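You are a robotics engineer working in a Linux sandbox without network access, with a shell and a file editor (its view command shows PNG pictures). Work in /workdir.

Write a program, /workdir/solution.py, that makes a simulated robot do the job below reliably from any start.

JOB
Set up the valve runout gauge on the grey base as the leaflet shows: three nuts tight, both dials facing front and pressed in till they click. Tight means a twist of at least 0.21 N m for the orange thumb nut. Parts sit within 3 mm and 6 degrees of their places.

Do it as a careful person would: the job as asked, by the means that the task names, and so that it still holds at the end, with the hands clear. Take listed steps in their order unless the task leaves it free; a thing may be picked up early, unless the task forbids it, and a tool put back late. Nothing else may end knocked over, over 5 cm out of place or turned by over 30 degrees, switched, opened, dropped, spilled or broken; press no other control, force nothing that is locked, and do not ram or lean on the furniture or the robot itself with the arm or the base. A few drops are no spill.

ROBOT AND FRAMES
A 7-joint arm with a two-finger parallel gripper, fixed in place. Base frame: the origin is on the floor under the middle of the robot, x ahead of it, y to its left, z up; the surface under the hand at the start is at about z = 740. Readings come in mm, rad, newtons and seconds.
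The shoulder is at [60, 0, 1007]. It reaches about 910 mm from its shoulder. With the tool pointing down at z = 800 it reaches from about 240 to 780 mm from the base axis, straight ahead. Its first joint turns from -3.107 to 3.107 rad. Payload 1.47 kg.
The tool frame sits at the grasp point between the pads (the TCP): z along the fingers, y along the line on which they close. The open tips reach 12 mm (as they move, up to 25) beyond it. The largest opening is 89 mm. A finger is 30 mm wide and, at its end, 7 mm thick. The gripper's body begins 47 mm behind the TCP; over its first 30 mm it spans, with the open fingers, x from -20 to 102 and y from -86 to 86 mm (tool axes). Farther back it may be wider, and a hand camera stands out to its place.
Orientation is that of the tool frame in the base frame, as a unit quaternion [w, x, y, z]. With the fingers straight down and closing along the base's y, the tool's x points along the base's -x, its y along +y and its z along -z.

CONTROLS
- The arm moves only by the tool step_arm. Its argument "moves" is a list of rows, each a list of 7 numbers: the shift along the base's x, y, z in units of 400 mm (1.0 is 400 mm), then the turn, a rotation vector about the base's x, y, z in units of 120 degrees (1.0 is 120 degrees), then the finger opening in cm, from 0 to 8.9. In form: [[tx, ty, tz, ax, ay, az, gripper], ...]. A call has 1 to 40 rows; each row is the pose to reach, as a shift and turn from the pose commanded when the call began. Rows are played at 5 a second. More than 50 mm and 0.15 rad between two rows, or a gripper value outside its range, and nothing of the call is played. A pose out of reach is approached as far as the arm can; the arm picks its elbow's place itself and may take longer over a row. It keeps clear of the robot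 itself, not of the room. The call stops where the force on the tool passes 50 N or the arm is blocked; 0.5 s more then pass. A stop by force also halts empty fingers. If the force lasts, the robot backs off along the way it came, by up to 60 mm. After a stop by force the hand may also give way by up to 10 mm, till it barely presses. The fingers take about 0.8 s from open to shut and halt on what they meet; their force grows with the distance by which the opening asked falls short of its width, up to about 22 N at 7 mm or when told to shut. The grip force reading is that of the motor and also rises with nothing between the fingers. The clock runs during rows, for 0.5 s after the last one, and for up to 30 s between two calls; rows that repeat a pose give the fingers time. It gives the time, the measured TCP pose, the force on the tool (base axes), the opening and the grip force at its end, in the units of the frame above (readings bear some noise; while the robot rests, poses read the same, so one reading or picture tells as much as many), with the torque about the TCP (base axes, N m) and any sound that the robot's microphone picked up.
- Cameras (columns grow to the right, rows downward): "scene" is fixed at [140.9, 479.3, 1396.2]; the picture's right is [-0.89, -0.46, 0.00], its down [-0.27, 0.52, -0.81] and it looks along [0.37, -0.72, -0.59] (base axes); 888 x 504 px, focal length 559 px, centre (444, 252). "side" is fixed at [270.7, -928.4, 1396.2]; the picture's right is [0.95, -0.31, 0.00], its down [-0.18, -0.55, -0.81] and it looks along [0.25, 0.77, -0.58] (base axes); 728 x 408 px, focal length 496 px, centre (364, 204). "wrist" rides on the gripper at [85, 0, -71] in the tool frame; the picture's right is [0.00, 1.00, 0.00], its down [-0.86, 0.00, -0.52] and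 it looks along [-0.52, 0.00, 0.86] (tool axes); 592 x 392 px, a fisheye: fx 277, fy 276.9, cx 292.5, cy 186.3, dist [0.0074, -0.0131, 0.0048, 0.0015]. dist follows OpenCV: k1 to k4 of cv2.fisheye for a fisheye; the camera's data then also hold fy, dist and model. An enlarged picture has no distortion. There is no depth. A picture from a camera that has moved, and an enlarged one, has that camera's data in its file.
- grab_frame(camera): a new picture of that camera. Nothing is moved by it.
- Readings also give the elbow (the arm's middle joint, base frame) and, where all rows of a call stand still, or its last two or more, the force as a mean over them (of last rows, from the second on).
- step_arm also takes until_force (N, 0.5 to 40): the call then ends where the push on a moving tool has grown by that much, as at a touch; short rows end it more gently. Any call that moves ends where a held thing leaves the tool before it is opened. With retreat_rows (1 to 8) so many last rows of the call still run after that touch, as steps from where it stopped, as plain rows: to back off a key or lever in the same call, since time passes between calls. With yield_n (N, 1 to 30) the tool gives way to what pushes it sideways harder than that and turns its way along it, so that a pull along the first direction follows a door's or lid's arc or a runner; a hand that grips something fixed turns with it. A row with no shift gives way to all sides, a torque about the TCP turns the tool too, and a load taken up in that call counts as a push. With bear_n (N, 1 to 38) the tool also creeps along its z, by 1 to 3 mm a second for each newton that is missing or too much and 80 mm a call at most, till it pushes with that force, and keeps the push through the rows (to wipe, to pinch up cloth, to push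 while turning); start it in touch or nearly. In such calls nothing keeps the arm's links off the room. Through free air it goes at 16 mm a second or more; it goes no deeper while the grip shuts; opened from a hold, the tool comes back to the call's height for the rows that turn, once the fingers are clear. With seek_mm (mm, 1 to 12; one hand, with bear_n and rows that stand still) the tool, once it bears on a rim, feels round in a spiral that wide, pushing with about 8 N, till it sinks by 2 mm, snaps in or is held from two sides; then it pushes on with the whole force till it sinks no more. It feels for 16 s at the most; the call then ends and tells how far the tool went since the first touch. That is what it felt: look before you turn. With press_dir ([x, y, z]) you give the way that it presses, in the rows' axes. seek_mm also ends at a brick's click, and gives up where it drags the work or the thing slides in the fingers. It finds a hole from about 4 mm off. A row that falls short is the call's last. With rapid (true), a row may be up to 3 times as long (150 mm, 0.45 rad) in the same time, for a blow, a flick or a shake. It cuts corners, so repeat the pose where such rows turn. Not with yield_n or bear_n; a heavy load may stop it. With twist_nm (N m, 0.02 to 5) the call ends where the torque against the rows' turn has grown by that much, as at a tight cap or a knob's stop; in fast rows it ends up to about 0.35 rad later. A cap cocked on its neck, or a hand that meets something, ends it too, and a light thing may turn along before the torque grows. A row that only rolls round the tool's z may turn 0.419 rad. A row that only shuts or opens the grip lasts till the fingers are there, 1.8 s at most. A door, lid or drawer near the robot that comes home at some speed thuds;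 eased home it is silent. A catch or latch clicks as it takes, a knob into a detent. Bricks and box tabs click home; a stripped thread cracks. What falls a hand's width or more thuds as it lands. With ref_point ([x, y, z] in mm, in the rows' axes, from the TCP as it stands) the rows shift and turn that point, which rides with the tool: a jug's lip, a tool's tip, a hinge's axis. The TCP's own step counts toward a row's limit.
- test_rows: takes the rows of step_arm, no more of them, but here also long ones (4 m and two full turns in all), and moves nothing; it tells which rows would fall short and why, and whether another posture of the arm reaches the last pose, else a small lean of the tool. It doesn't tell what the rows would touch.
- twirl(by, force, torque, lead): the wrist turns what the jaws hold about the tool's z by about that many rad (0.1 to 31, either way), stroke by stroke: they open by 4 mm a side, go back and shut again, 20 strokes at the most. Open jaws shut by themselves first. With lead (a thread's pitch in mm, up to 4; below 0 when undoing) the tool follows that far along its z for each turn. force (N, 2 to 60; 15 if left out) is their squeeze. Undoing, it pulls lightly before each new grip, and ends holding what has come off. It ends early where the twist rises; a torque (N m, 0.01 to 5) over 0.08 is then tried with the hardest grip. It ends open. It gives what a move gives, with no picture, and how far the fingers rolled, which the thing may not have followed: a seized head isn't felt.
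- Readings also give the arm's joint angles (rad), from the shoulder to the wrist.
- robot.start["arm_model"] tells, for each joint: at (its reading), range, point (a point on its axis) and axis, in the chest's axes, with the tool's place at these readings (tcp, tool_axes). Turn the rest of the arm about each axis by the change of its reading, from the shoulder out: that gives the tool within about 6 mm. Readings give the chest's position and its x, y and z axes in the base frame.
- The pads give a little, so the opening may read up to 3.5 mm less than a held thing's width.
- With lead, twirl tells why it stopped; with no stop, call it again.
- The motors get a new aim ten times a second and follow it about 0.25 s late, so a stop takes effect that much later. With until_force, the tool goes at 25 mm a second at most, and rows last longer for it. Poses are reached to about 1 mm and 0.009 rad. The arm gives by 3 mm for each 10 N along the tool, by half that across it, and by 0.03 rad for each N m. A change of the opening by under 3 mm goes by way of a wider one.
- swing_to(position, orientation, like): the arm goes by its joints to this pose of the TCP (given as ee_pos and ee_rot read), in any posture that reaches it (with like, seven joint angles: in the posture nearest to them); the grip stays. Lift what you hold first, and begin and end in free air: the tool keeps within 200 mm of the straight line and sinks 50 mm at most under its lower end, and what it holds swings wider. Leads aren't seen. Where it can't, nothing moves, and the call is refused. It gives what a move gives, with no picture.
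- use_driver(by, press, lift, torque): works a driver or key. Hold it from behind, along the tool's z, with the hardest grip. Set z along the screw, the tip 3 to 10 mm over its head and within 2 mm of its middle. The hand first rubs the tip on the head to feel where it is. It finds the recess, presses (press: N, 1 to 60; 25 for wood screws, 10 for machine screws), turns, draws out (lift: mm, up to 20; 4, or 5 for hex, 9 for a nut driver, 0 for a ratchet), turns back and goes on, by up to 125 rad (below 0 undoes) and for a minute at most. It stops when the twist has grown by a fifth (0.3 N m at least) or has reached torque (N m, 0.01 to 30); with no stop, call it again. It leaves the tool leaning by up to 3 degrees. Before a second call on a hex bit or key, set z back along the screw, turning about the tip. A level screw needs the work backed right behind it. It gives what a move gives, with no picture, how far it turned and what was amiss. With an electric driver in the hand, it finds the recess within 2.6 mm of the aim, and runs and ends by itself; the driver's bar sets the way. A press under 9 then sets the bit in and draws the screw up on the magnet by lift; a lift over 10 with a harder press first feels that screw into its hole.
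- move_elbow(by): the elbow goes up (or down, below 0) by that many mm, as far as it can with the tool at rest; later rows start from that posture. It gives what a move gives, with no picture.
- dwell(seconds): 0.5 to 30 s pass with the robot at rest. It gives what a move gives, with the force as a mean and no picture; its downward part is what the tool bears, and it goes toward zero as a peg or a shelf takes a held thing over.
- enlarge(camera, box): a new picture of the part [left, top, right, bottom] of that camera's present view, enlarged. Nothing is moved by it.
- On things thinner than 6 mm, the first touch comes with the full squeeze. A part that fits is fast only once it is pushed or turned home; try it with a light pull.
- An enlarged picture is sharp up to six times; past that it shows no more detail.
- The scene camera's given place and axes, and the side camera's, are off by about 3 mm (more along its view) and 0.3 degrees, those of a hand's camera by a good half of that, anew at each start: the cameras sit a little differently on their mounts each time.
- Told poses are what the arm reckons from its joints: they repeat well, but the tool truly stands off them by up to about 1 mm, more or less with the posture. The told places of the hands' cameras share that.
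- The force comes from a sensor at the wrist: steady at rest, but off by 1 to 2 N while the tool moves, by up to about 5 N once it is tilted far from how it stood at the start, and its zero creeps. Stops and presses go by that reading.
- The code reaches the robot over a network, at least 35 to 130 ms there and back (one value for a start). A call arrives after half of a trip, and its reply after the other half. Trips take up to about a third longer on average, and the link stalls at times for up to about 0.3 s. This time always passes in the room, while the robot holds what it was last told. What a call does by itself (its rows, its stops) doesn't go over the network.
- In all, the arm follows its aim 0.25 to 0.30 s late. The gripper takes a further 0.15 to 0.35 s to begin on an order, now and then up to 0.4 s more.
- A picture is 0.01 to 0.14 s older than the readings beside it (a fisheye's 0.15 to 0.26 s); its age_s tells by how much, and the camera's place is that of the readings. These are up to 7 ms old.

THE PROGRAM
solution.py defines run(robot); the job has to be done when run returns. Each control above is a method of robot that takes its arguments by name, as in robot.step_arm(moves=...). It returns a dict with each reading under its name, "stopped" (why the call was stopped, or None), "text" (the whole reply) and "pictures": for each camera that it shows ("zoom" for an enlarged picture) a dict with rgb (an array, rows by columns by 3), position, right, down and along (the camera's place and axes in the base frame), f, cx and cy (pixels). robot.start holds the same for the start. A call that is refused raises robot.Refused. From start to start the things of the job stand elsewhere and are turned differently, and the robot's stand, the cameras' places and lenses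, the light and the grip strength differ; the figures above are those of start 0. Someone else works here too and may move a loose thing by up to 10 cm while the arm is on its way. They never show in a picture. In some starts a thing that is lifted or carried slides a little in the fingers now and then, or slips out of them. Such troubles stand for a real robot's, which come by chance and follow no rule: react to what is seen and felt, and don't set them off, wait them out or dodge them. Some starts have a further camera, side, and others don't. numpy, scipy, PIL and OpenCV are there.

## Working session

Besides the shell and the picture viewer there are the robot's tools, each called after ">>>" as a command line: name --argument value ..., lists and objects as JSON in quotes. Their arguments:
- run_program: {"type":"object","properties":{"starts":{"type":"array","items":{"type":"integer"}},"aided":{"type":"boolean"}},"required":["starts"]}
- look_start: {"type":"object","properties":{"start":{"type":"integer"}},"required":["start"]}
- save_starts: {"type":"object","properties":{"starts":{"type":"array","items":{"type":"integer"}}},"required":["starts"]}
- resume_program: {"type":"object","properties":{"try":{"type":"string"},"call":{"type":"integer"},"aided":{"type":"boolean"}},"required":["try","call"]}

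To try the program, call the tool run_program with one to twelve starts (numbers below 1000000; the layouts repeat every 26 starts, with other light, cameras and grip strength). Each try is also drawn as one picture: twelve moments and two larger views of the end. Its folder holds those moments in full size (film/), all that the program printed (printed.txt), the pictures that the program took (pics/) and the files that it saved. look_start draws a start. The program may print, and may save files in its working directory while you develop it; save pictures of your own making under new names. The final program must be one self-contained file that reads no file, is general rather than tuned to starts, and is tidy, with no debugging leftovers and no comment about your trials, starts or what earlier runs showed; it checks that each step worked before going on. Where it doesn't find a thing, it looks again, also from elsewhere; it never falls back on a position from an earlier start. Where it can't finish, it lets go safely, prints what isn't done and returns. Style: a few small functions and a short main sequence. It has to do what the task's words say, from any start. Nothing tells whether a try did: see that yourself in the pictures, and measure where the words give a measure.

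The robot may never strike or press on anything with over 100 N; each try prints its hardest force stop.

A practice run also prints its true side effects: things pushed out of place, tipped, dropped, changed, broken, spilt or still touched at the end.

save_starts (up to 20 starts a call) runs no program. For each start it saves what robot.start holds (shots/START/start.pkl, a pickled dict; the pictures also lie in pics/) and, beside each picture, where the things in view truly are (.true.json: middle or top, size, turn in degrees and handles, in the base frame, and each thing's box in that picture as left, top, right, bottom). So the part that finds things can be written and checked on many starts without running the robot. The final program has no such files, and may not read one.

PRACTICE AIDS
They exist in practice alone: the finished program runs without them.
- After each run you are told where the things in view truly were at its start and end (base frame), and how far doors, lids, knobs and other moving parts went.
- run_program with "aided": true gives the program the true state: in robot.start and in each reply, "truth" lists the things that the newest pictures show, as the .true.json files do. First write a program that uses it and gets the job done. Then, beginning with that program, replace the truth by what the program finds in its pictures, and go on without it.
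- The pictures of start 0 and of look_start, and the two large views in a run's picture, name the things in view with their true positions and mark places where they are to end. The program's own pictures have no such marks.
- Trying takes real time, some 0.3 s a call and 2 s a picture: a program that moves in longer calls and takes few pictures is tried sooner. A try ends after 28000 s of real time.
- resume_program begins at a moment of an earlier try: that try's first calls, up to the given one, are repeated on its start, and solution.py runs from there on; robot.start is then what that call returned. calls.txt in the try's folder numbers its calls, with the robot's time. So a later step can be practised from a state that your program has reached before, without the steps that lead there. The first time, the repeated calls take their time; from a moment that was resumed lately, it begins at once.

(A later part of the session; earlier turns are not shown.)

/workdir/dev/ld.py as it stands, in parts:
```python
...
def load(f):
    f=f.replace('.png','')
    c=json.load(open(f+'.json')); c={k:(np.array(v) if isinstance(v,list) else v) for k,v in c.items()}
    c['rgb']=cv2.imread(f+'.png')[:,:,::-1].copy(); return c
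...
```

>>> run_program --starts '[25,65,66,67,68,69,70,71,72,73,74,75]'

```text
start 25: the program ran to its end; ended at 1240 s after 363 calls; force stops 0; side effects: none; picture: runs/029_start25/film.png
truly, at the start (base frame, mm): blue vee block middle [553.0, -153.0, 755.0], turned -42.0 degrees; blue vee block middle [475.0, -136.0, 755.0], turned 152.0 degrees; red end stop middle [532.0, -74.0, 759.0], turned 46.0 degrees; master valve middle [743.0, 47.0, 765.0], turned -93.0 degrees; yellow roller arm middle [506.0, 38.0, 751.0], turned 130.0 degrees; tall black spacer middle [747.0, -327.0, 773.0], turned -141.0 degrees; green dial arm middle [499.0, -264.0, 747.0], turned -55.0 degrees; short brass spacer middle [307.0, -318.0, 766.0], turned -11.0 degrees; green dial arm middle [844.0, 123.0, 747.0], turned 124.0 degrees; dial indicator middle [607.0, -275.0, 756.0], turned 141.0 degrees; dial indicator middle [398.0, -266.0, 749.0], turned 149.0 degrees; orange thumb nut middle [677.0, -299.0, 748.0], turned 72.0 degrees; orange thumb nut middle [621.0, -364.0, 748.0], turned 48.0 degrees; orange thumb nut middle [691.0, -481.0, 748.0], turned 56.0 degrees; green stem seal middle [473.0, 235.0, 746.0], turned 90.0 degrees; spring retainer middle [528.0, 232.0, 745.0], turned 90.0 degrees
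truly, at the end (base frame, mm): blue vee block middle [678.0, -206.0, 771.0], turned -90.0 degrees; blue vee block middle [678.0, -126.0, 771.0], turned -90.0 degrees; red end stop middle [678.0, -240.0, 775.0], turned -90.0 degrees; master valve middle [678.0, -164.0, 782.0], turned -90.0 degrees; yellow roller arm middle [648.0, -148.0, 797.0], turned -90.0 degrees; tall black spacer middle [726.0, -99.0, 789.0], turned -81.0 degrees; green dial arm middle [712.0, -180.0, 815.0], turned -91.0 degrees; short brass spacer middle [726.0, -180.0, 782.0], turned -102.0 degrees; green dial arm middle [711.0, -99.0, 829.0], turned -90.0 degrees; dial indicator middle [679.0, -179.0, 831.0], turned -89.0 degrees; dial indicator middle [678.0, -99.0, 845.0], turned -90.0 degrees; orange thumb nut middle [726.0, -180.0, 830.0], turned 30.0 degrees; orange thumb nut middle [632.0, -149.0, 812.0], turned 66.0 degrees; orange thumb nut middle [726.0, -99.0, 844.0], turned 80.0 degrees; valve rest middle [744.0, 50.0, 753.0], turned -93.0 degrees; leaflet middle [880.0, -167.0, 873.0], turned -89.0 degrees

start 65: the program ran to its end; ended at 1195 s after 346 calls; force stops 0; side effects: none; picture: runs/029_start65/film.png
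truly, at the start (base frame, mm): blue vee block middle [571.0, 17.0, 755.0], turned -126.0 degrees; blue vee block middle [620.0, -199.0, 755.0], turned 136.0 degrees; red end stop middle [539.0, 277.0, 759.0], turned -167.0 degrees; master valve middle [644.0, 191.0, 751.0], turned 110.0 degrees; yellow roller arm middle [558.0, 177.0, 751.0], turned -178.0 degrees; tall black spacer middle [636.0, -257.0, 773.0], turned 41.0 degrees; green dial arm middle [420.0, -28.0, 747.0], turned 66.0 degrees; short brass spacer middle [381.0, -159.0, 766.0], turned 155.0 degrees; green dial arm middle [488.0, -159.0, 747.0], turned 130.0 degrees; dial indicator middle [617.0, -352.0, 749.0], turned -29.0 degrees; dial indicator middle [559.0, -67.0, 749.0], turned -82.0 degrees; orange thumb nut middle [780.0, -226.0, 748.0], turned 57.0 degrees; orange thumb nut middle [688.0, -202.0, 748.0], turned 112.0 degrees; orange thumb nut middle [728.0, -301.0, 748.0], turned 179.0 degrees; dial holder middle [548.0, -275.0, 763.0], turned -90.0 degrees; small ring gauge middle [523.0, -415.0, 748.0], turned 90.0 degrees
truly, at the end (base frame, mm): blue vee block middle [728.0, -106.0, 771.0], turned -90.0 degrees; blue vee block middle [728.0, -26.0, 771.0], turned 90.0 degrees; red end stop middle [728.0, -141.0, 775.0], turned -90.0 degrees; master valve middle [728.0, -64.0, 782.0], turned -90.0 degrees; yellow roller arm middle [698.0, -49.0, 797.0], turned -90.0 degrees; tall black spacer middle [776.0, 1.0, 789.0], turned 131.0 degrees; green dial arm middle [762.0, 1.0, 829.0], turned -91.0 degrees; short brass spacer middle [776.0, -80.0, 782.0], turned -83.0 degrees; green dial arm middle [762.0, -80.0, 815.0], turned -91.0 degrees; dial indicator middle [729.0, -80.0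, 831.0], turned -90.0 degrees; dial indicator middle [729.0, 2.0, 845.0], turned -90.0 degrees; orange thumb nut middle [776.0, 1.0, 844.0], turned 35.0 degrees; orange thumb nut middle [682.0, -49.0, 812.0], turned 97.0 degrees; orange thumb nut middle [776.0, -80.0, 830.0], turned 68.0 degrees; valve rest middle [753.0, 140.0, 753.0], turned -90.0 degrees; leaflet middle [929.0, -42.0, 873.0], turned -91.0 degrees

start 66: the program ran to its end; ended at 1347 s after 403 calls; force stops 0; side effects: none; picture: runs/029_start66/film.png
truly, at the start (base frame, mm): blue vee block middle [386.0, 125.0, 755.0], turned 22.0 degrees; blue vee block middle [438.0, 233.0, 755.0], turned 135.0 degrees; red end stop middle [577.0, 265.0, 759.0], turned 70.0 degrees; master valve middle [662.0, 381.0, 765.0], turned -104.0 degrees; yellow roller arm middle [563.0, 499.0, 751.0], turned -69.0 degrees; tall black spacer middle [516.0, 329.0, 773.0], turned 20.0 degrees; green dial arm middle [516.0, 130.0, 747.0], turned 147.0 degrees; short brass spacer middle [533.0, -118.0, 766.0], turned 25.0 degrees; green dial arm middle [337.0, 404.0, 747.0], turned -136.0 degrees; dial indicator middle [766.0, 139.0, 764.0], turned -34.0 degrees; dial indicator middle [686.0, -164.0, 749.0], turned -30.0 degrees; orange thumb nut middle [698.0, 54.0, 748.0], turned 118.0 degrees; orange thumb nut middle [604.0, -26.0, 748.0], turned 57.0 degrees; orange thumb nut middle [674.0, -69.0, 748.0], turned 93.0 degrees; dial holder middle [498.0, -25.0, 763.0], turned -90.0 degrees; red plug gauge middle [548.0, -184.0, 784.0], turned 90.0 degrees
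truly, at the end (base frame, mm): blue vee block middle [678.0, 224.0, 771.0], turned -90.0 degrees; blue vee block middle [678.0, 144.0, 771.0], turned -90.0 degrees; red end stop middle [678.0, 110.0, 775.0], turned 90.0 degrees; master valve middle [678.0, 186.0, 782.0], turned -90.0 degrees; yellow roller arm middle [647.0, 201.0, 797.0], turned -90.0 degrees; tall black spacer middle [726.0, 251.0, 789.0], turned 111.0 degrees; green dial arm middle [711.0, 251.0, 829.0], turned -90.0 degrees; short brass spacer middle [726.0, 170.0, 782.0], turned 116.0 degrees; green dial arm middle [711.0, 170.0, 815.0], turned -91.0 degrees; dial indicator middle [678.0, 171.0, 831.0], turned -90.0 degrees; dial indicator middle [678.0, 251.0, 845.0], turned -91.0 degrees; orange thumb nut middle [726.0, 251.0, 844.0], turned -83.0 degrees; orange thumb nut middle [726.0, 170.0, 830.0], turned 96.0 degrees; orange thumb nut middle [632.0, 201.0, 812.0], turned 110.0 degrees; valve rest middle [662.0, 385.0, 753.0], turned -104.0 degrees; leaflet middle [892.0, 190.0, 873.0], turned -90.0 degrees

start 67: the program ran to its end; ended at 1610 s after 524 calls; force stops 0; side effects: none; picture: runs/029_start67/film.png
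truly, at the start (base frame, mm): blue vee block middle [395.0, 76.0, 755.0], turned -38.0 degrees; blue vee block middle [390.0, 436.0, 755.0], turned -162.0 degrees; red end stop middle [557.0, 393.0, 759.0], turned 124.0 degrees; master valve middle [691.0, 391.0, 751.0], turned 3.0 degrees; yellow roller arm middle [449.0, 261.0, 751.0], turned 132.0 degrees; tall black spacer middle [385.0, -81.0, 773.0], turned 55.0 degrees; green dial arm middle [571.0, 278.0, 747.0], turned -93.0 degrees; short brass spacer middle [732.0, -62.0, 766.0], turned -65.0 degrees; green dial arm middle [521.0, -8.0, 747.0], turned 96.0 degrees; dial indicator middle [639.0, 197.0, 761.0], turned 15.0 degrees; dial indicator middle [789.0, 97.0, 770.0], turned 89.0 degrees; orange thumb nut middle [625.0, -62.0, 748.0], turned 88.0 degrees; orange thumb nut middle [744.0, -152.0, 748.0], turned 61.0 degrees; orange thumb nut middle [619.0, -186.0, 748.0], turned 85.0 degrees; dial holder middle [498.0, -125.0, 763.0], turned -90.0 degrees
truly, at the end (base frame, mm): blue vee block middle [678.0, 124.0, 771.0], turned -90.0 degrees; blue vee block middle [678.0, 44.0, 771.0], turned -90.0 degrees; red end stop middle [678.0, 10.0, 775.0], turned 90.0 degrees; master valve middle [678.0, 87.0, 782.0], turned -90.0 degrees; yellow roller arm middle [648.0, 102.0, 797.0], turned -90.0 degrees; tall black spacer middle [726.0, 151.0, 789.0], turned 146.0 degrees; green dial arm middle [711.0, 71.0, 815.0], turned -90.0 degrees; short brass spacer middle [726.0, 70.0, 782.0], turned 130.0 degrees; green dial arm middle [711.0, 151.0, 829.0], turned -90.0 degrees; dial indicator middle [678.0, 71.0, 831.0], turned -95.0 degrees; dial indicator middle [678.0, 151.0, 845.0], turned -90.0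 degrees; orange thumb nut middle [632.0, 101.0, 812.0], turned 103.0 degrees; orange thumb nut middle [726.0, 151.0, 844.0], turned 108.0 degrees; orange thumb nut middle [726.0, 70.0, 830.0], turned -143.0 degrees; valve rest middle [703.0, 290.0, 753.0], turned -90.0 degrees; leaflet middle [894.0, 120.0, 873.0], turned -90.0 degrees

start 68: the program ran to its end; ended at 1268 s after 368 calls; force stops 0; side effects: none; picture: runs/029_start68/film.png
truly, at the start (base frame, mm): blue vee block middle [540.0, -10.0, 755.0], turned 122.0 degrees; blue vee block middle [575.0, 334.0, 755.0], turned 70.0 degrees; red end stop middle [510.0, 225.0, 759.0], turned -40.0 degrees; master valve middle [650.0, 228.0, 765.0], turned -61.0 degrees; yellow roller arm middle [418.0, 197.0, 751.0], turned -89.0 degrees; tall black spacer middle [533.0, -80.0, 773.0], turned 16.0 degrees; green dial arm middle [454.0, -33.0, 747.0], turned 101.0 degrees; short brass spacer middle [716.0, -165.0, 766.0], turned -90.0 degrees; green dial arm middle [548.0, 133.0, 747.0], turned 92.0 degrees; dial indicator middle [613.0, -288.0, 749.0], turned 13.0 degrees; dial indicator middle [578.0, -158.0, 749.0], turned -129.0 degrees; orange thumb nut middle [674.0, -161.0, 748.0], turned 88.0 degrees; orange thumb nut middle [670.0, -224.0, 748.0], turned -154.0 degrees; orange thumb nut middle [734.0, -264.0, 748.0], turned 75.0 degrees; dial holder middle [498.0, -225.0, 763.0], turned -90.0 degrees
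truly, at the end (base frame, mm): blue vee block middle [678.0, 24.0, 771.0], turned -90.0 degrees; blue vee block middle [678.0, -56.0, 771.0], turned 90.0 degrees; red end stop middle [678.0, -90.0, 775.0], turned -90.0 degrees; master valve middle [678.0, -14.0, 782.0], turned -90.0 degrees; yellow roller arm middle [648.0, 1.0, 797.0], turned -90.0 degrees; tall black spacer middle [726.0, 51.0, 789.0], turned 15.0 degrees; green dial arm middle [711.0, 51.0, 829.0], turned -90.0 degrees; short brass spacer middle [727.0, -30.0, 782.0], turned 59.0 degrees; green dial arm middle [712.0, -29.0, 815.0], turned -91.0 degrees; dial indicator middle [678.0, 51.0, 845.0], turned -90.0 degrees; dial indicator middle [679.0, -29.0, 831.0], turned -90.0 degrees; orange thumb nut middle [632.0, 1.0, 812.0], turned 109.0 degrees; orange thumb nut middle [726.0, -30.0, 830.0], turned -171.0 degrees; orange thumb nut middle [726.0, 51.0, 844.0], turned 136.0 degrees; valve rest middle [648.0, 231.0, 753.0], turned -61.0 degrees; leaflet middle [890.0, -20.0, 873.0], turned -90.0 degrees

start 69: the program ran to its end; ended at 1252 s after 369 calls; force stops 0; side effects: none; picture: runs/029_start69/film.png
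truly, at the start (base frame, mm): blue vee block middle [545.0, -156.0, 755.0], turned -86.0 degrees; blue vee block middle [640.0, 65.0, 755.0], turned 168.0 degrees; red end stop middle [796.0, 150.0, 759.0], turned -51.0 degrees; master valve middle [720.0, 78.0, 765.0], turned -93.0 degrees; yellow roller arm middle [735.0, 228.0, 751.0], turned 47.0 degrees; tall black spacer middle [686.0, -447.0, 773.0], turned -21.0 degrees; green dial arm middle [566.0, 122.0, 747.0], turned -123.0 degrees; short brass spacer middle [497.0, -216.0, 766.0], turned 30.0 degrees; green dial arm middle [425.0, -192.0, 747.0], turned 142.0 degrees; dial indicator middle [517.0, -111.0, 749.0], turned 154.0 degrees; dial indicator middle [454.0, -84.0, 749.0], turned 7.0 degrees; orange thumb nut middle [656.0, -245.0, 748.0], turned 13.0 degrees; orange thumb nut middle [625.0, -358.0, 748.0], turned 157.0 degrees; orange thumb nut middle [709.0, -340.0, 748.0], turned 86.0 degrees; green stem seal middle [473.0, 285.0, 746.0], turned 90.0 degrees; spring retainer middle [528.0, 282.0, 745.0], turned 90.0 degrees
truly, at the end (base frame, mm): blue vee block middle [678.0, -76.0, 771.0], turned -90.0 degrees; blue vee block middle [678.0, -156.0, 771.0], turned 90.0 degrees; red end stop middle [678.0, -191.0, 775.0], turned -90.0 degrees; master valve middle [678.0, -114.0, 782.0], turned -90.0 degrees; yellow roller arm middle [648.0, -98.0, 797.0], turned -90.0 degrees; tall black spacer middle [726.0, -50.0, 789.0], turned -18.0 degrees; green dial arm middle [712.0, -130.0, 815.0], turned -90.0 degrees; short brass spacer middle [726.0, -130.0, 782.0], turned 92.0 degrees; green dial arm middle [711.0, -50.0, 829.0], turned -90.0 degrees; dial indicator middle [679.0, -130.0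, 831.0], turned -90.0 degrees; dial indicator middle [678.0, -50.0, 845.0], turned -90.0 degrees; orange thumb nut middle [726.0, -130.0, 830.0], turned -35.0 degrees; orange thumb nut middle [632.0, -99.0, 812.0], turned 176.0 degrees; orange thumb nut middle [726.0, -49.0, 844.0], turned -165.0 degrees; valve rest middle [720.0, 81.0, 753.0], turned -93.0 degrees; leaflet middle [892.0, -110.0, 873.0], turned -90.0 degrees

start 70: the program ran to its end; ended at 1366 s after 427 calls; force stops 0; side effects: none; picture: runs/029_start70/film.png
truly, at the start (base frame, mm): blue vee block middle [759.0, 227.0, 755.0], turned 7.0 degrees; blue vee block middle [443.0, -160.0, 755.0], turned -178.0 degrees; red end stop middle [843.0, 227.0, 759.0], turned -164.0 degrees; master valve middle [699.0, 157.0, 765.0], turned -83.0 degrees; yellow roller arm middle [529.0, 276.0, 751.0], turned -119.0 degrees; tall black spacer middle [497.0, 114.0, 773.0], turned -43.0 degrees; green dial arm middle [575.0, 172.0, 747.0], turned -152.0 degrees; short brass spacer middle [408.0, -239.0, 766.0], turned -128.0 degrees; green dial arm middle [381.0, -14.0, 747.0], turned 63.0 degrees; dial indicator middle [487.0, -35.0, 749.0], turned -146.0 degrees; dial indicator middle [589.0, -65.0, 756.0], turned 42.0 degrees; orange thumb nut middle [662.0, -200.0, 748.0], turned -164.0 degrees; orange thumb nut middle [715.0, -273.0, 748.0], turned 113.0 degrees; orange thumb nut middle [737.0, -368.0, 748.0], turned 141.0 degrees; dial holder middle [498.0, -275.0, 763.0], turned -90.0 degrees; red plug gauge middle [548.0, -434.0, 784.0], turned 90.0 degrees
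truly, at the end (base frame, mm): blue vee block middle [678.0, -26.0, 771.0], turned 90.0 degrees; blue vee block middle [678.0, -106.0, 771.0], turned 90.0 degrees; red end stop middle [678.0, -140.0, 775.0], turned -90.0 degrees; master valve middle [678.0, -63.0, 782.0], turned -90.0 degrees; yellow roller arm middle [648.0, -49.0, 797.0], turned -90.0 degrees; tall black spacer middle [726.0, 1.0, 789.0], turned 76.0 degrees; green dial arm middle [712.0, -80.0, 815.0], turned -90.0 degrees; short brass spacer middle [726.0, -80.0, 782.0], turned -128.0 degrees; green dial arm middle [711.0, 1.0, 829.0], turned -90.0 degrees; dial indicator middle [679.0, -80.0, 831.0], turned -90.0 degrees; dial indicator middle [678.0, 1.0, 845.0], turned -93.0 degrees; orange thumb nut middle [632.0, -49.0, 812.0], turned -178.0 degrees; orange thumb nut middle [726.0, -80.0, 830.0], turned 137.0 degrees; orange thumb nut middle [726.0, 1.0, 844.0], turned -63.0 degrees; valve rest middle [699.0, 158.0, 753.0], turned -83.0 degrees; leaflet middle [883.0, -37.0, 873.0], turned -89.0 degrees

start 71: the program ran to its end; ended at 1343 s after 419 calls; force stops 0; side effects: none; picture: runs/029_start71/film.png
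truly, at the start (base frame, mm): blue vee block middle [535.0, 308.0, 755.0], turned -78.0 degrees; blue vee block middle [707.0, 440.0, 755.0], turned -23.0 degrees; red end stop middle [547.0, 197.0, 759.0], turned 105.0 degrees; master valve middle [623.0, 322.0, 765.0], turned -115.0 degrees; yellow roller arm middle [535.0, 64.0, 751.0], turned 91.0 degrees; tall black spacer middle [511.0, 123.0, 773.0], turned -165.0 degrees; green dial arm middle [355.0, 260.0, 747.0], turned 25.0 degrees; short brass spacer middle [456.0, 78.0, 766.0], turned -12.0 degrees; green dial arm middle [465.0, 403.0, 747.0], turned -88.0 degrees; dial indicator middle [498.0, 15.0, 749.0], turned 99.0 degrees; dial indicator middle [577.0, -139.0, 749.0], turned -2.0 degrees; orange thumb nut middle [649.0, -68.0, 748.0], turned 75.0 degrees; orange thumb nut middle [709.0, -85.0, 748.0], turned 95.0 degrees; orange thumb nut middle [614.0, -226.0, 748.0], turned 65.0 degrees
truly, at the end (base frame, mm): blue vee block middle [678.0, 44.0, 771.0], turned 90.0 degrees; blue vee block middle [678.0, 124.0, 771.0], turned -90.0 degrees; red end stop middle [678.0, 10.0, 775.0], turned 90.0 degrees; master valve middle [678.0, 86.0, 782.0], turned -90.0 degrees; yellow roller arm middle [648.0, 102.0, 797.0], turned -90.0 degrees; tall black spacer middle [726.0, 151.0, 789.0], turned 44.0 degrees; green dial arm middle [711.0, 151.0, 829.0], turned -90.0 degrees; short brass spacer middle [727.0, 70.0, 782.0], turned 105.0 degrees; green dial arm middle [711.0, 70.0, 815.0], turned -90.0 degrees; dial indicator middle [678.0, 151.0, 845.0], turned -87.0 degrees; dial indicator middle [678.0, 70.0, 831.0], turned -90.0 degrees; orange thumb nut middle [726.0, 70.0, 830.0], turned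 -130.0 degrees; orange thumb nut middle [632.0, 101.0, 812.0], turned 111.0 degrees; orange thumb nut middle [726.0, 151.0, 844.0], turned 52.0 degrees; valve rest middle [624.0, 325.0, 753.0], turned -115.0 degrees; leaflet middle [877.0, 100.0, 873.0], turned -93.0 degrees

start 72: the program ran to its end; ended at 1428 s after 460 calls; force stops 0; side effects: none; picture: runs/029_start72/film.png
truly, at the start (base frame, mm): blue vee block middle [755.0, 196.0, 755.0], turned -53.0 degrees; blue vee block middle [529.0, -140.0, 755.0], turned 116.0 degrees; red end stop middle [338.0, 11.0, 759.0], turned 148.0 degrees; master valve middle [624.0, 265.0, 751.0], turned 176.0 degrees; yellow roller arm middle [392.0, 94.0, 751.0], turned 145.0 degrees; tall black spacer middle [535.0, -65.0, 773.0], turned -148.0 degrees; green dial arm middle [577.0, 96.0, 747.0], turned 34.0 degrees; short brass spacer middle [419.0, -353.0, 766.0], turned -133.0 degrees; green dial arm middle [439.0, 204.0, 747.0], turned 18.0 degrees; dial indicator middle [415.0, -213.0, 749.0], turned 108.0 degrees; dial indicator middle [622.0, -343.0, 749.0], turned -135.0 degrees; orange thumb nut middle [670.0, -184.0, 748.0], turned 49.0 degrees; orange thumb nut middle [664.0, -265.0, 748.0], turned 83.0 degrees; orange thumb nut middle [602.0, -301.0, 748.0], turned 114.0 degrees; green stem seal middle [473.0, 335.0, 746.0], turned 90.0 degrees; green stem seal middle [473.0, 390.0, 746.0], turned 90.0 degrees
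truly, at the end (base frame, mm): blue vee block middle [678.0, -26.0, 771.0], turned -90.0 degrees; blue vee block middle [678.0, -106.0, 771.0], turned 90.0 degrees; red end stop middle [678.0, -141.0, 775.0], turned 90.0 degrees; master valve middle [678.0, -64.0, 782.0], turned -90.0 degrees; yellow roller arm middle [648.0, -49.0, 797.0], turned -90.0 degrees; tall black spacer middle [726.0, 1.0, 789.0], turned -141.0 degrees; green dial arm middle [712.0, -80.0, 815.0], turned -91.0 degrees; short brass spacer middle [726.0, -80.0, 782.0], turned 16.0 degrees; green dial arm middle [711.0, 1.0, 829.0], turned -91.0 degrees; dial indicator middle [679.0, -79.0, 831.0], turned -90.0 degrees; dial indicator middle [678.0, 1.0, 845.0], turned -90.0 degrees; orange thumb nut middle [632.0, -49.0, 812.0], turned -24.0 degrees; orange thumb nut middle [726.0, -80.0, 830.0], turned 67.0 degrees; orange thumb nut middle [726.0, 1.0, 844.0], turned 85.0 degrees; valve rest middle [703.0, 140.0, 753.0], turned -90.0 degrees; leaflet middle [881.0, -94.0, 873.0], turned -88.0 degrees

start 73: the program ran to its end; ended at 1183 s after 347 calls; force stops 0; side effects: none; picture: runs/029_start73/film.png
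truly, at the start (base frame, mm): blue vee block middle [476.0, 149.0, 755.0], turned -148.0 degrees; blue vee block middle [614.0, 64.0, 755.0], turned -105.0 degrees; red end stop middle [526.0, -7.0, 759.0], turned 97.0 degrees; master valve middle [703.0, 87.0, 765.0], turned -90.0 degrees; yellow roller arm middle [560.0, 160.0, 751.0], turned 32.0 degrees; tall black spacer middle [602.0, -255.0, 773.0], turned 40.0 degrees; green dial arm middle [809.0, 200.0, 747.0], turned 59.0 degrees; short brass spacer middle [547.0, -80.0, 766.0], turned 147.0 degrees; green dial arm middle [497.0, -144.0, 747.0], turned 11.0 degrees; dial indicator middle [596.0, -473.0, 749.0], turned -5.0 degrees; dial indicator middle [408.0, -257.0, 749.0], turned -124.0 degrees; orange thumb nut middle [737.0, -255.0, 748.0], turned 110.0 degrees; orange thumb nut middle [678.0, -290.0, 748.0], turned -158.0 degrees; orange thumb nut middle [573.0, -342.0, 748.0], turned 73.0 degrees; green stem seal middle [473.0, 285.0, 746.0], turned 90.0 degrees; spring retainer middle [528.0, 282.0, 745.0], turned 90.0 degrees
truly, at the end (base frame, mm): blue vee block middle [678.0, -75.0, 771.0], turned 90.0 degrees; blue vee block middle [678.0, -156.0, 771.0], turned -90.0 degrees; red end stop middle [678.0, -190.0, 775.0], turned 90.0 degrees; master valve middle [678.0, -114.0, 782.0], turned -90.0 degrees; yellow roller arm middle [648.0, -99.0, 797.0], turned -90.0 degrees; tall black spacer middle [727.0, -49.0, 789.0], turned -170.0 degrees; green dial arm middle [711.0, -49.0, 829.0], turned -91.0 degrees; short brass spacer middle [726.0, -130.0, 782.0], turned 147.0 degrees; green dial arm middle [712.0, -130.0, 815.0], turned -90.0 degrees; dial indicator middle [678.0,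 -48.0, 845.0], turned -89.0 degrees; dial indicator middle [679.0, -130.0, 831.0], turned -90.0 degrees; orange thumb nut middle [726.0, -49.0, 844.0], turned -74.0 degrees; orange thumb nut middle [726.0, -130.0, 830.0], turned -179.0 degrees; orange thumb nut middle [632.0, -99.0, 812.0], turned 88.0 degrees; valve rest middle [703.0, 90.0, 753.0], turned -90.0 degrees; leaflet middle [874.0, -100.0, 873.0], turned -91.0 degrees

start 74: the program ran to its end; ended at 1289 s after 398 calls; force stops 0; side effects: none; picture: runs/029_start74/film.png
truly, at the start (base frame, mm): blue vee block middle [427.0, -76.0, 755.0], turned 130.0 degrees; blue vee block middle [516.0, 129.0, 755.0], turned -180.0 degrees; red end stop middle [558.0, 325.0, 759.0], turned -43.0 degrees; master valve middle [675.0, 223.0, 765.0], turned -96.0 degrees; yellow roller arm middle [432.0, 29.0, 751.0], turned -113.0 degrees; tall black spacer middle [590.0, -63.0, 773.0], turned -73.0 degrees; green dial arm middle [401.0, 233.0, 747.0], turned 166.0 degrees; short brass spacer middle [773.0, -282.0, 766.0], turned -162.0 degrees; green dial arm middle [523.0, 9.0, 747.0], turned -13.0 degrees; dial indicator middle [607.0, -258.0, 749.0], turned -146.0 degrees; dial indicator middle [413.0, -247.0, 749.0], turned 140.0 degrees; orange thumb nut middle [590.0, -158.0, 748.0], turned 103.0 degrees; orange thumb nut middle [726.0, -148.0, 748.0], turned 101.0 degrees; orange thumb nut middle [684.0, -304.0, 748.0], turned 106.0 degrees; green stem seal middle [473.0, 385.0, 746.0], turned 90.0 degrees; green stem seal middle [473.0, 440.0, 746.0], turned 90.0 degrees
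truly, at the end (base frame, mm): blue vee block middle [678.0, 24.0, 771.0], turned 90.0 degrees; blue vee block middle [678.0, -56.0, 771.0], turned 90.0 degrees; red end stop middle [678.0, -91.0, 775.0], turned -90.0 degrees; master valve middle [678.0, -14.0, 782.0], turned -90.0 degrees; yellow roller arm middle [648.0, 1.0, 797.0], turned -90.0 degrees; tall black spacer middle [726.0, 51.0, 789.0], turned 78.0 degrees; green dial arm middle [711.0, 50.0, 829.0], turned -90.0 degrees; short brass spacer middle [727.0, -30.0, 782.0], turned -131.0 degrees; green dial arm middle [712.0, -30.0, 815.0], turned -91.0 degrees; dial indicator middle [678.0, 50.0, 845.0], turned -90.0 degrees; dial indicator middle [679.0, -29.0, 831.0], turned -90.0 degrees; orange thumb nut middle [632.0, 1.0, 812.0], turned 121.0 degrees; orange thumb nut middle [726.0, -30.0, 830.0], turned 87.0 degrees; orange thumb nut middle [726.0, 51.0, 844.0], turned -64.0 degrees; valve rest middle [676.0, 226.0, 753.0], turned -95.0 degrees; leaflet middle [883.0, -12.0, 873.0], turned -92.0 degrees

start 75: the program ran to its end; ended at 1288 s after 382 calls; force stops 0; side effects: none; picture: runs/029_start75/film.png
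truly, at the start (base frame, mm): blue vee block middle [536.0, 216.0, 755.0], turned -45.0 degrees; blue vee block middle [604.0, 133.0, 755.0], turned 149.0 degrees; red end stop middle [653.0, 192.0, 759.0], turned -168.0 degrees; master valve middle [717.0, 81.0, 765.0], turned -104.0 degrees; yellow roller arm middle [356.0, 179.0, 751.0], turned -124.0 degrees; tall black spacer middle [419.0, 2.0, 773.0], turned -60.0 degrees; green dial arm middle [513.0, 38.0, 747.0], turned 91.0 degrees; short brass spacer middle [548.0, -67.0, 766.0], turned -119.0 degrees; green dial arm middle [450.0, -61.0, 747.0], turned 103.0 degrees; dial indicator middle [585.0, -148.0, 755.0], turned 147.0 degrees; dial indicator middle [577.0, -96.0, 749.0], turned 166.0 degrees; orange thumb nut middle [741.0, -243.0, 748.0], turned 103.0 degrees; orange thumb nut middle [611.0, -348.0, 748.0], turned 99.0 degrees; orange thumb nut middle [709.0, -349.0, 748.0], turned -21.0 degrees; dial holder middle [498.0, -325.0, 763.0], turned -90.0 degrees
truly, at the end (base frame, mm): blue vee block middle [678.0, -76.0, 771.0], turned -90.0 degrees; blue vee block middle [678.0, -156.0, 771.0], turned -90.0 degrees; red end stop middle [678.0, -190.0, 775.0], turned -90.0 degrees; master valve middle [678.0, -114.0, 782.0], turned -90.0 degrees; yellow roller arm middle [648.0, -99.0, 797.0], turned -90.0 degrees; tall black spacer middle [726.0, -49.0, 789.0], turned 59.0 degrees; green dial arm middle [712.0, -49.0, 829.0], turned -90.0 degrees; short brass spacer middle [726.0, -130.0, 782.0], turned 31.0 degrees; green dial arm middle [712.0, -130.0, 815.0], turned -90.0 degrees; dial indicator middle [679.0, -130.0, 831.0], turned -90.0 degrees; dial indicator middle [679.0, -49.0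, 845.0], turned -90.0 degrees; orange thumb nut middle [726.0, -130.0, 830.0], turned 114.0 degrees; orange thumb nut middle [632.0, -99.0, 812.0], turned 115.0 degrees; orange thumb nut middle [726.0, -49.0, 844.0], turned 139.0 degrees; valve rest middle [718.0, 83.0, 753.0], turned -104.0 degrees; leaflet middle [878.0, -102.0, 873.0], turned -91.0 degrees
```

```bash
cd /workdir && for s in 25 65 66 67 68 69 70 71 72 73 74 75; do d=runs/029_start$s; echo "== $s printed: [$(cat $d/printed.txt | tr '\n' ' ' | cut -c1-300)]"; done; ls runs/029_start67; head -c 1500 runs/029_start67/calls.txt; echo; grep -n twirl runs/029_start67/calls.txt | cut -c1-400
```

```text
== 25 printed: []
== 65 printed: []
== 66 printed: []
== 67 printed: []
== 68 printed: []
== 69 printed: []
== 70 printed: []
== 71 printed: []
== 72 printed: []
== 73 printed: []
== 74 printed: []
== 75 printed: []
calls.txt
film
film.png
pics
printed.txt
solution.py
1 0.8 s step_arm
2 2.3 s swing_to
3 3.3 s step_arm
4 8.7 s step_arm
5 10.1 s step_arm
6 10.1 s enlarge
7 19.2 s step_arm
8 20.6 s step_arm
9 20.6 s enlarge
10 24.1 s step_arm
11 25.5 s step_arm
12 25.5 s enlarge
13 29.0 s step_arm
14 30.4 s step_arm
15 30.4 s enlarge
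16 33.3 s step_arm
17 35.2 s swing_to
18 36.8 s step_arm
19 38.9 s step_arm
20 40.3 s step_arm
21 40.4 s enlarge
22 43.0 s step_arm
23 44.4 s step_arm
24 44.4 s enlarge
25 46.3 s step_arm
26 47.7 s step_arm
27 47.7 s enlarge
28 51.0 s step_arm
29 52.4 s step_arm
30 52.4 s enlarge
31 60.5 s step_arm
32 61.9 s step_arm
33 61.9 s enlarge
34 66.0 s step_arm
35 67.3 s step_arm
36 67.4 s enlarge
37 69.4 s step_arm
38 70.8 s step_arm
39 70.9 s enlarge
40 73.3 s step_arm
41 74.7 s step_arm
42 74.7 s enlarge
43 107.0 s step_arm
44 111.0 s step_arm
45 111.1 s enlarge
46 114.6 s step_arm
47 116.7 s step_arm
48 119.9 s step_arm
49 119.9 s enlarge
50 121.0 s step_arm
51 123.8 s step_arm
52 127.2 s step_arm
53 127.3 s enlarge
54 128.6 s step_arm
55 131.8 s step_arm
56 133.8 s step_arm
57 135.8 s step_arm
58 135.8 s enlarge
59 137.8 s step_arm
60 141.3 s step_arm
61 144.0 s step_arm
62 144.1 s enlarge
63 147.3 s step_arm
64 149.4 s step_arm
65 152.6 s step_arm
66 152.7 s enlarge
67 154.0 s step_arm
68 162.0 s step_arm
69 165.4 s step_arm
70 165.5 s enlarge
71 166.8 s step_arm
72 170.0 s step_arm
73 172.4 s step_arm
74 174.4 s step_arm
75 174.4 s enlarge
76 175.5 s step_arm
77 179.9 s step_arm
78 182.6 s step_arm
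79 182.7 s enla
218:218 557.8 s twirl
220:220 620.5 s twirl
222:222 655.6 s twirl
406:406 1119.5 s twirl
408:408 1182.7 s twirl
410:410 1217.3 s twirl
433:433 1319.1 s twirl
435:435 1382.8 s twirl
437:437 1410.0 s twirl
```

View /workdir/runs/029_start67/film.png

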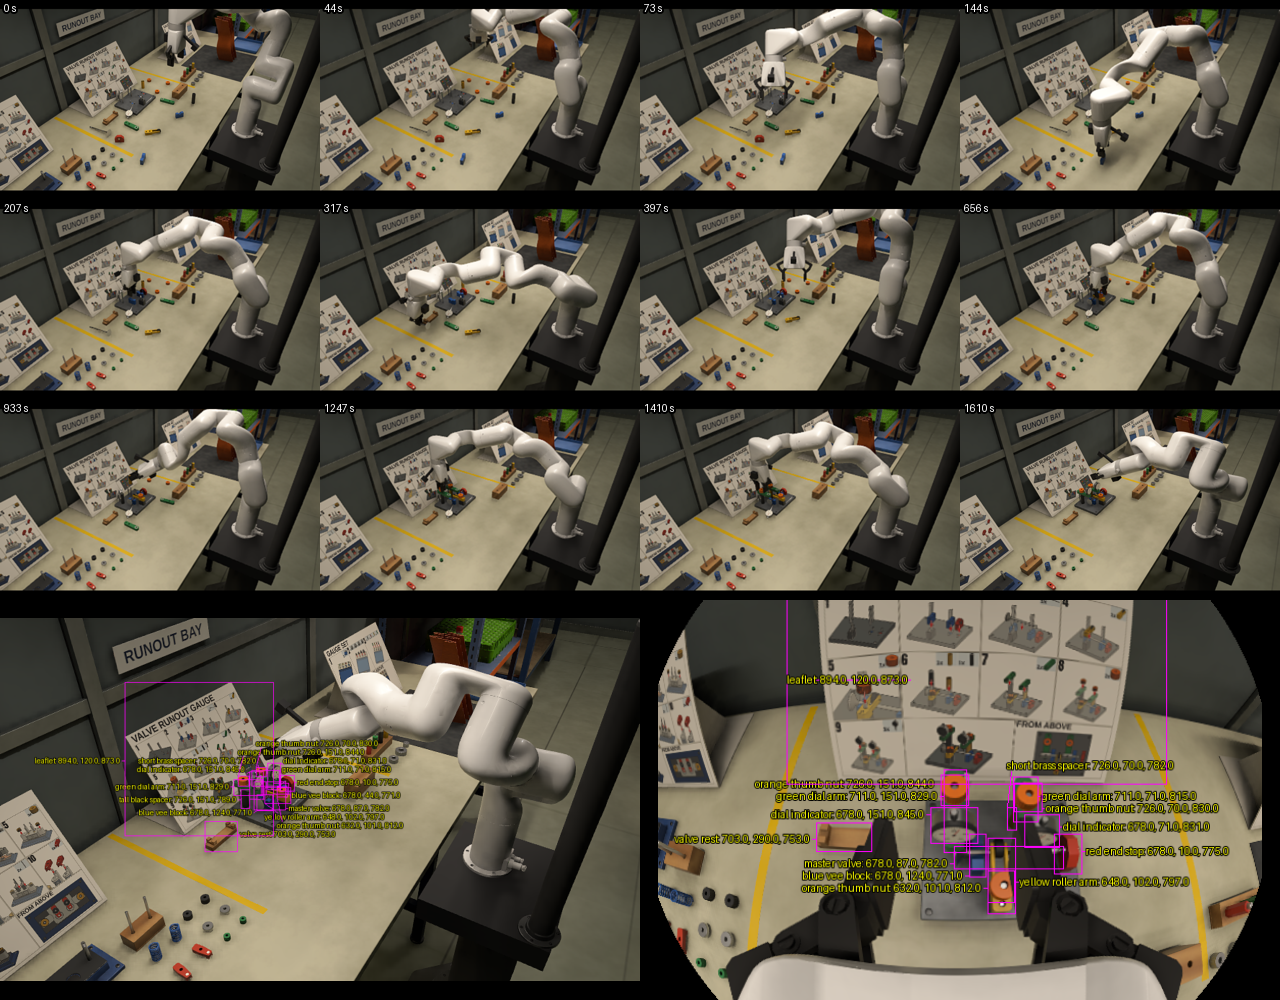

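```bash
cd /workdir && ls runs/029_start67/pics | tail -12; cat runs/029_start67/pics/$(ls runs/029_start67/pics | grep json | tail -1); echo; cat > /tmp/surv.py <<'E'
import json,glob,sys,numpy as np,os,re
for s in [25,65,66,67,68,69,70,71,72,73,74,75]:
    d=f'runs/029_start{s}'
    calls=[l.split() for l in open(d+'/calls.txt')]
    t={int(c[0]):float(c[1]) for c in calls}
    js=sorted(glob.glob(d+'/pics/*zoom*.json'))
    hi=[]
    for j in js:
        c=json.load(open(j)); n=int(os.path.basename(j).split('_')[0])
        hi.append((n,c['position'][2]))
    runs=[];cur=[]
    for n,z in hi:
        if z>1040: cur.append(n)
        else:
            if len(cur)>=6: runs.append((cur[0],len(cur)))
            cur=[]
    if len(cur)>=6: runs.append((cur[0],len(cur)))
    print(s,len(js),runs,'twirls',[int(c[0]) for c in calls if c[3]=='twirl'])
E
python3 /tmp/surv.py
```

```text
551_zoom.json
551_zoom.png
557_zoom.json
557_zoom.png
562_zoom.json
562_zoom.png
566_zoom.json
566_zoom.png
570_zoom.json
570_zoom.png
576_zoom.json
576_zoom.png
{"position": [581.0, 152.7, 996.4], "right": [0.0017, -1.0, 0.0073], "down": [-0.8682, -0.0051, -0.4964], "along": [0.4964, -0.0056, -0.8681], "f": 425.1, "cx": 297.1, "cy": 328.4, "age_s": 0.184}
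25 80 [(24, 8)] twirls [155, 157, 159, 276, 278, 280, 321, 323, 325]
65 77 [(22, 8)] twirls [154, 156, 158, 262, 264, 266, 304, 306, 308]
66 93 [(28, 16), (384, 8)] twirls [183, 185, 187, 274, 276, 278, 301, 303, 305]
67 124 [(26, 8), (127, 8), (192, 8), (296, 8), (357, 8)] twirls [218, 220, 222, 406, 408, 410, 433, 435, 437]
68 82 [(22, 8), (259, 8)] twirls [154, 156, 158, 281, 283, 285, 324, 326, 328]
69 83 [(25, 8), (228, 8)] twirls [153, 155, 157, 282, 284, 286, 325, 327, 329]
70 98 [(22, 11), (157, 8), (432, 8)] twirls [213, 215, 217, 305, 307, 309, 348, 350, 352]
71 93 [(24, 8), (60, 8), (147, 8), (425, 8)] twirls [205, 207, 209, 312, 314, 316, 339, 341, 343]
72 106 [(24, 8), (210, 8), (285, 8), (338, 8)] twirls [155, 157, 159, 371, 373, 375, 398, 400, 402]
73 77 [(25, 8)] twirls [152, 154, 156, 261, 263, 265, 304, 306, 308]
74 91 [(24, 8), (154, 8), (191, 8)] twirls [221, 223, 225, 313, 315, 317, 340, 342, 344]
75 85 [(25, 8)] twirls [156, 158, 160, 263, 265, 267, 306, 308, 310]
```

```bash
cd /workdir && cat dev/m_dev.py | head -120; cat dev/crops.py; grep -h "pop" runs/0[12]*/log.txt | cut -c1-250 | head -10
```

```text
# ---- development wrapper
import pickle, base64, time, traceback, os, resource
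np.set_printoptions(precision=2, suppress=True, linewidth=200)
_S = dict(calls=0, view=None, rgb=None, file=None, t0=time.time())
def _fmt(a):
    if isinstance(a, np.ndarray) and a.shape == (4, 4):
        return '<%s %s>' % (a[:3, 3].round(1), Rotation.from_matrix(a[:3, :3]).as_rotvec(degrees=True).round(1))
    if isinstance(a, np.ndarray) and a.shape == (6,):
        return '[%s | %s]' % (' '.join('%.2f' % x for x in a[:3]), ' '.join('%.2f' % x for x in np.degrees(a[3:])))
    if isinstance(a, float): return '%.2f' % a
    return str(a)
def log(*a, view=None, draw=None):
    if _S['file'] is None: _S['file'] = open('log.txt', 'w')
    print(_S['calls'], *map(_fmt, a), file=_S['file'], flush=True)
    if view is not None:
        _S['view'] = view; _S['pic'] = _S['calls']
        _S.setdefault('views', {})[_S['calls']] = dict(pose=view.pose, tool=view.tool, gap=_S['gap'], balance=view.balance, draw=[], truth=_S.get('truth'))
    if draw:
        names = {id(s): k for k, s in SHAPES.items()}
        _S['views'][_S['pic']]['draw'] += [(a[0], names[id(s)], T) for s, T in draw]
    if draw or view is not None: pickle.dump(_S['views'], open('views.pkl', 'wb'))
class Spy:
    def __init__(self, robot): self.robot, self.start, self.Refused = robot, robot.start, robot.Refused
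    def __getattr__(self, name):
        def call(**k):
            r = getattr(self.robot, name)(**k); _S['calls'] += 1
            if 'finger_gap' in r: _S['gap'] = r['finger_gap']
            if r.get('truth') and name == 'enlarge': _S['truth'] = r['truth']
            if name not in ('enlarge', 'test_rows'):
                extra = [l for l in r['text'].split('\n') if not l.startswith(('t:', 'ee_', 'contact_force', 'torque', 'finger_gap', 'grip_force', 'joint a', 'elbow', 'chest', 'joints allow', 'mean force'))]
                extra = [l.split('; the commanded')[0].replace('the force on the tool changed by as much as was asked', 'FORCE') for l in extra]
                log('   .', name, len(k.get('moves', [])), {a: b for a, b in k.items() if a != 'moves'} or '', 't', r['t'], r['ee_pos'], 'F', r['contact_force'], 'T', r['torque'], 'gap', r['finger_gap'], 'q', np.round(r['joint angles'], 1), ' '.join(extra))
            return r
        return call
_advance = advance
def advance(hand, scene):
    states = _S.setdefault('states', {}); index = len(states)
    states[index] = dict(call=_S['calls'], things=[(t.kind, t.pose, t.seated) for t in scene.things], clutter=scene.clutter,
        load=hand.load and (scene.things.index(hand.load.thing), hand.load.pose, hand.load.width),
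        mount=hand.mount_error, balance=hand.balance, stale=scene.stale, opening=hand.opening, lens={k: v for k, v in hand.lens.items() if k != 'rgb'})
    pickle.dump(states, open('states.pkl', 'wb'))
    log('=== state', index, scene.open_seats()[0][0], 'real', round(time.time() - _S['t0']), 'MB', resource.getrusage(0).ru_maxrss // 1000)
    try: _advance(hand, scene); _S['lost'] = 0
    except Mishap as m:
        _S['lost'] = _S.get('lost', 0) + ("on the bench" in str(m) or "get at it" in str(m))
        if _S['lost'] > 1: log('MISHAP', m); raise RuntimeError('given up')
        raise
_run = run
def run(robot):
    global find_base, SEATS, Scene
    _S['t0'] = time.time()
    if STATE:
        st = pickle.loads(base64.b64decode(STATE)); _S['calls'] = st['call']; _S['gap'] = robot.start['finger_gap']
        robot.start.setdefault('pictures', {})['wrist'] = dict(st['lens'], rgb=np.zeros((392, 592, 3)))
        def find_base(hand):
            things = [Thing(k, T) for k, T, _ in st['things']]
            for t, s in zip(things, st['things']): t.seated = s[2]
            scene = _Scene(things[0]); scene.things, scene.clutter = things, st['clutter']
            hand.mount_error, hand.balance, hand.opening, scene.stale = st['mount'], st['balance'], st['opening'], st.get('stale', False)
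            if st.get('load'): hand.load = Load(things[st['load'][0]], *st['load'][1:])
            return scene
        _Scene = Scene
        Scene = lambda base: base
    SEATS = SEATS[:LIMIT]
    try: _run(Spy(robot))
    except Exception: log(traceback.format_exc()); print(traceback.format_exc()[-200:])
    log('end real', round(time.time() - _S['t0']))
# crops.py RUN:first:last:x,y,z[:n] ... : raw crops of the best views of a point
from shown import *
ims=[]; H=int(os.environ.get('H',90)); S=int(os.environ.get('S',370))
for a in sys.argv[1:]:
    name,c0,c1,p,*n=a.split(':'); r=Run(name); P=np.array(p.split(','),float); vs={r.view(c):c for c in sorted(r.V) if int(c0)<=c<=int(c1)}
    for v in best_views(vs,P,int(n[0]) if n else 2):
        px=v.project(P)[0].astype(int)+300; im=np.pad(v.rgb,((300,300),(300,300),(0,0)))[px[1]-H:px[1]+H,px[0]-H:px[0]+H,::-1]
        im=cv2.resize(im,(S,S),interpolation=cv2.INTER_CUBIC); cv2.putText(im,str(vs[v]),(5,20),0,0.7,(255,255,255),2); ims.append(im)
grid(ims,min(len(ims),1500//S),'/tmp/a.png')
392    . step_arm 3  t 1363.30 [655.1, 71.2, 847.9] F [-0.4, -1.3, 0.2] T [0.12, 0.0, 0.16] gap 51.60 q [-0.2  0.4  0.3  2.1 -2.8  0.4  2.7] heard: pop stops so far: 1, the hardest at 50 N
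755    . step_arm 3  t 2159.90 [678.4, -148.3, 876.8] F [0.6, 1.9, 2.7] T [-0.03, -0.05, 0.0] gap 17.90 q [-0.9  0.9  1.   1.4 -0.8  1.3 -1.4] heard: pop
766    . step_arm 13 {'until_force': 15} t 2179.60 [678.1, -148.8, 923.4] F [-0.2, 0.4, -0.2] T [-0.04, -0.01, -0.01] gap 17.90 q [-0.3  0.6  0.1  1.3 -0.1  1.2 -1.8] heard: pop
```

```bash
cd /workdir && cat > /tmp/sheet.py <<'E'
import sys,glob,os,cv2,numpy as np
# sheet.py cols size RUN:first:last ...
cols,S=int(sys.argv[1]),int(sys.argv[2]); ims=[]
for a in sys.argv[3:]:
    r,a0,a1=a.split(':')
    fs=[f for f in sorted(glob.glob(f'/workdir/runs/{r}/pics/*zoom.png'),key=lambda f:int(os.path.basename(f).split('_')[0])) if int(a0)<=int(os.path.basename(f).split('_')[0])<=int(a1)]
    for f in fs:
        im=cv2.resize(cv2.imread(f),(S,S),interpolation=cv2.INTER_AREA)
        cv2.putText(im,r.split('start')[1]+':'+os.path.basename(f).split('_')[0],(5,20),0,0.7,(0,255,255),2); ims.append(im)
while len(ims)%cols: ims.append(np.zeros((S,S,3),np.uint8))
cv2.imwrite('/tmp/a.png',np.vstack([np.hstack(ims[i:i+cols]) for i in range(0,len(ims),cols)]))
E
python3 /tmp/sheet.py 4 380 029_start67:495:580; sed -n '438,524p' runs/029_start67/calls.txt | awk '{printf "%s:%s:%s ", $1,$2,substr($4,1,2)}'
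```

```text
438:1411.7:st 439:1413.7:st 440:1413.7:en 441:1421.6:st 442:1425.8:st 443:1425.8:en 444:1429.4:st 445:1431.1:st 446:1434.3:st 447:1434.4:en 448:1435.9:st 449:1442.8:st 450:1445.0:st 451:1445.0:en 452:1446.3:st 453:1450.5:st 454:1451.6:st 455:1453.2:st 456:1455.2:st 457:1455.3:en 458:1457.2:st 459:1462.7:st 460:1464.0:st 461:1464.1:en 462:1466.9:st 463:1470.2:sw 464:1473.1:st 465:1475.3:st 466:1475.3:en 467:1477.0:st 468:1478.3:st 469:1478.4:en 470:1498.4:st 471:1502.5:st 472:1502.5:en 473:1506.0:st 474:1507.6:st 475:1510.8:st 476:1510.8:en 477:1512.4:st 478:1515.7:st 479:1521.5:st 480:1521.6:en 481:1523.2:st 482:1525.2:st 483:1526.8:st 484:1528.8:st 485:1528.8:en 486:1531.2:st 487:1535.0:sw 488:1543.6:st 489:1544.6:st 490:1548.5:st 491:1548.6:en 492:1552.0:st 493:1553.6:st 494:1556.8:st 495:1556.8:en 496:1557.9:st 497:1563.7:st 498:1567.4:st 499:1567.5:en 500:1569.1:st 501:1570.5:st 502:1571.6:st 503:1573.2:st 504:1575.2:st 505:1575.2:en 506:1576.1:st 507:1579.6:st 508:1581.0:st 509:1581.1:en 510:1584.7:st 511:1586.8:st 512:1590.0:st 513:1590.0:en 514:1591.7:st 515:1595.3:st 516:1597.5:st 517:1597.5:en 518:1599.3:st 519:1603.7:st 520:1604.9:st 521:1606.5:st 522:1608.6:st 523:1608.7:en 524:1610.0:st 
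```

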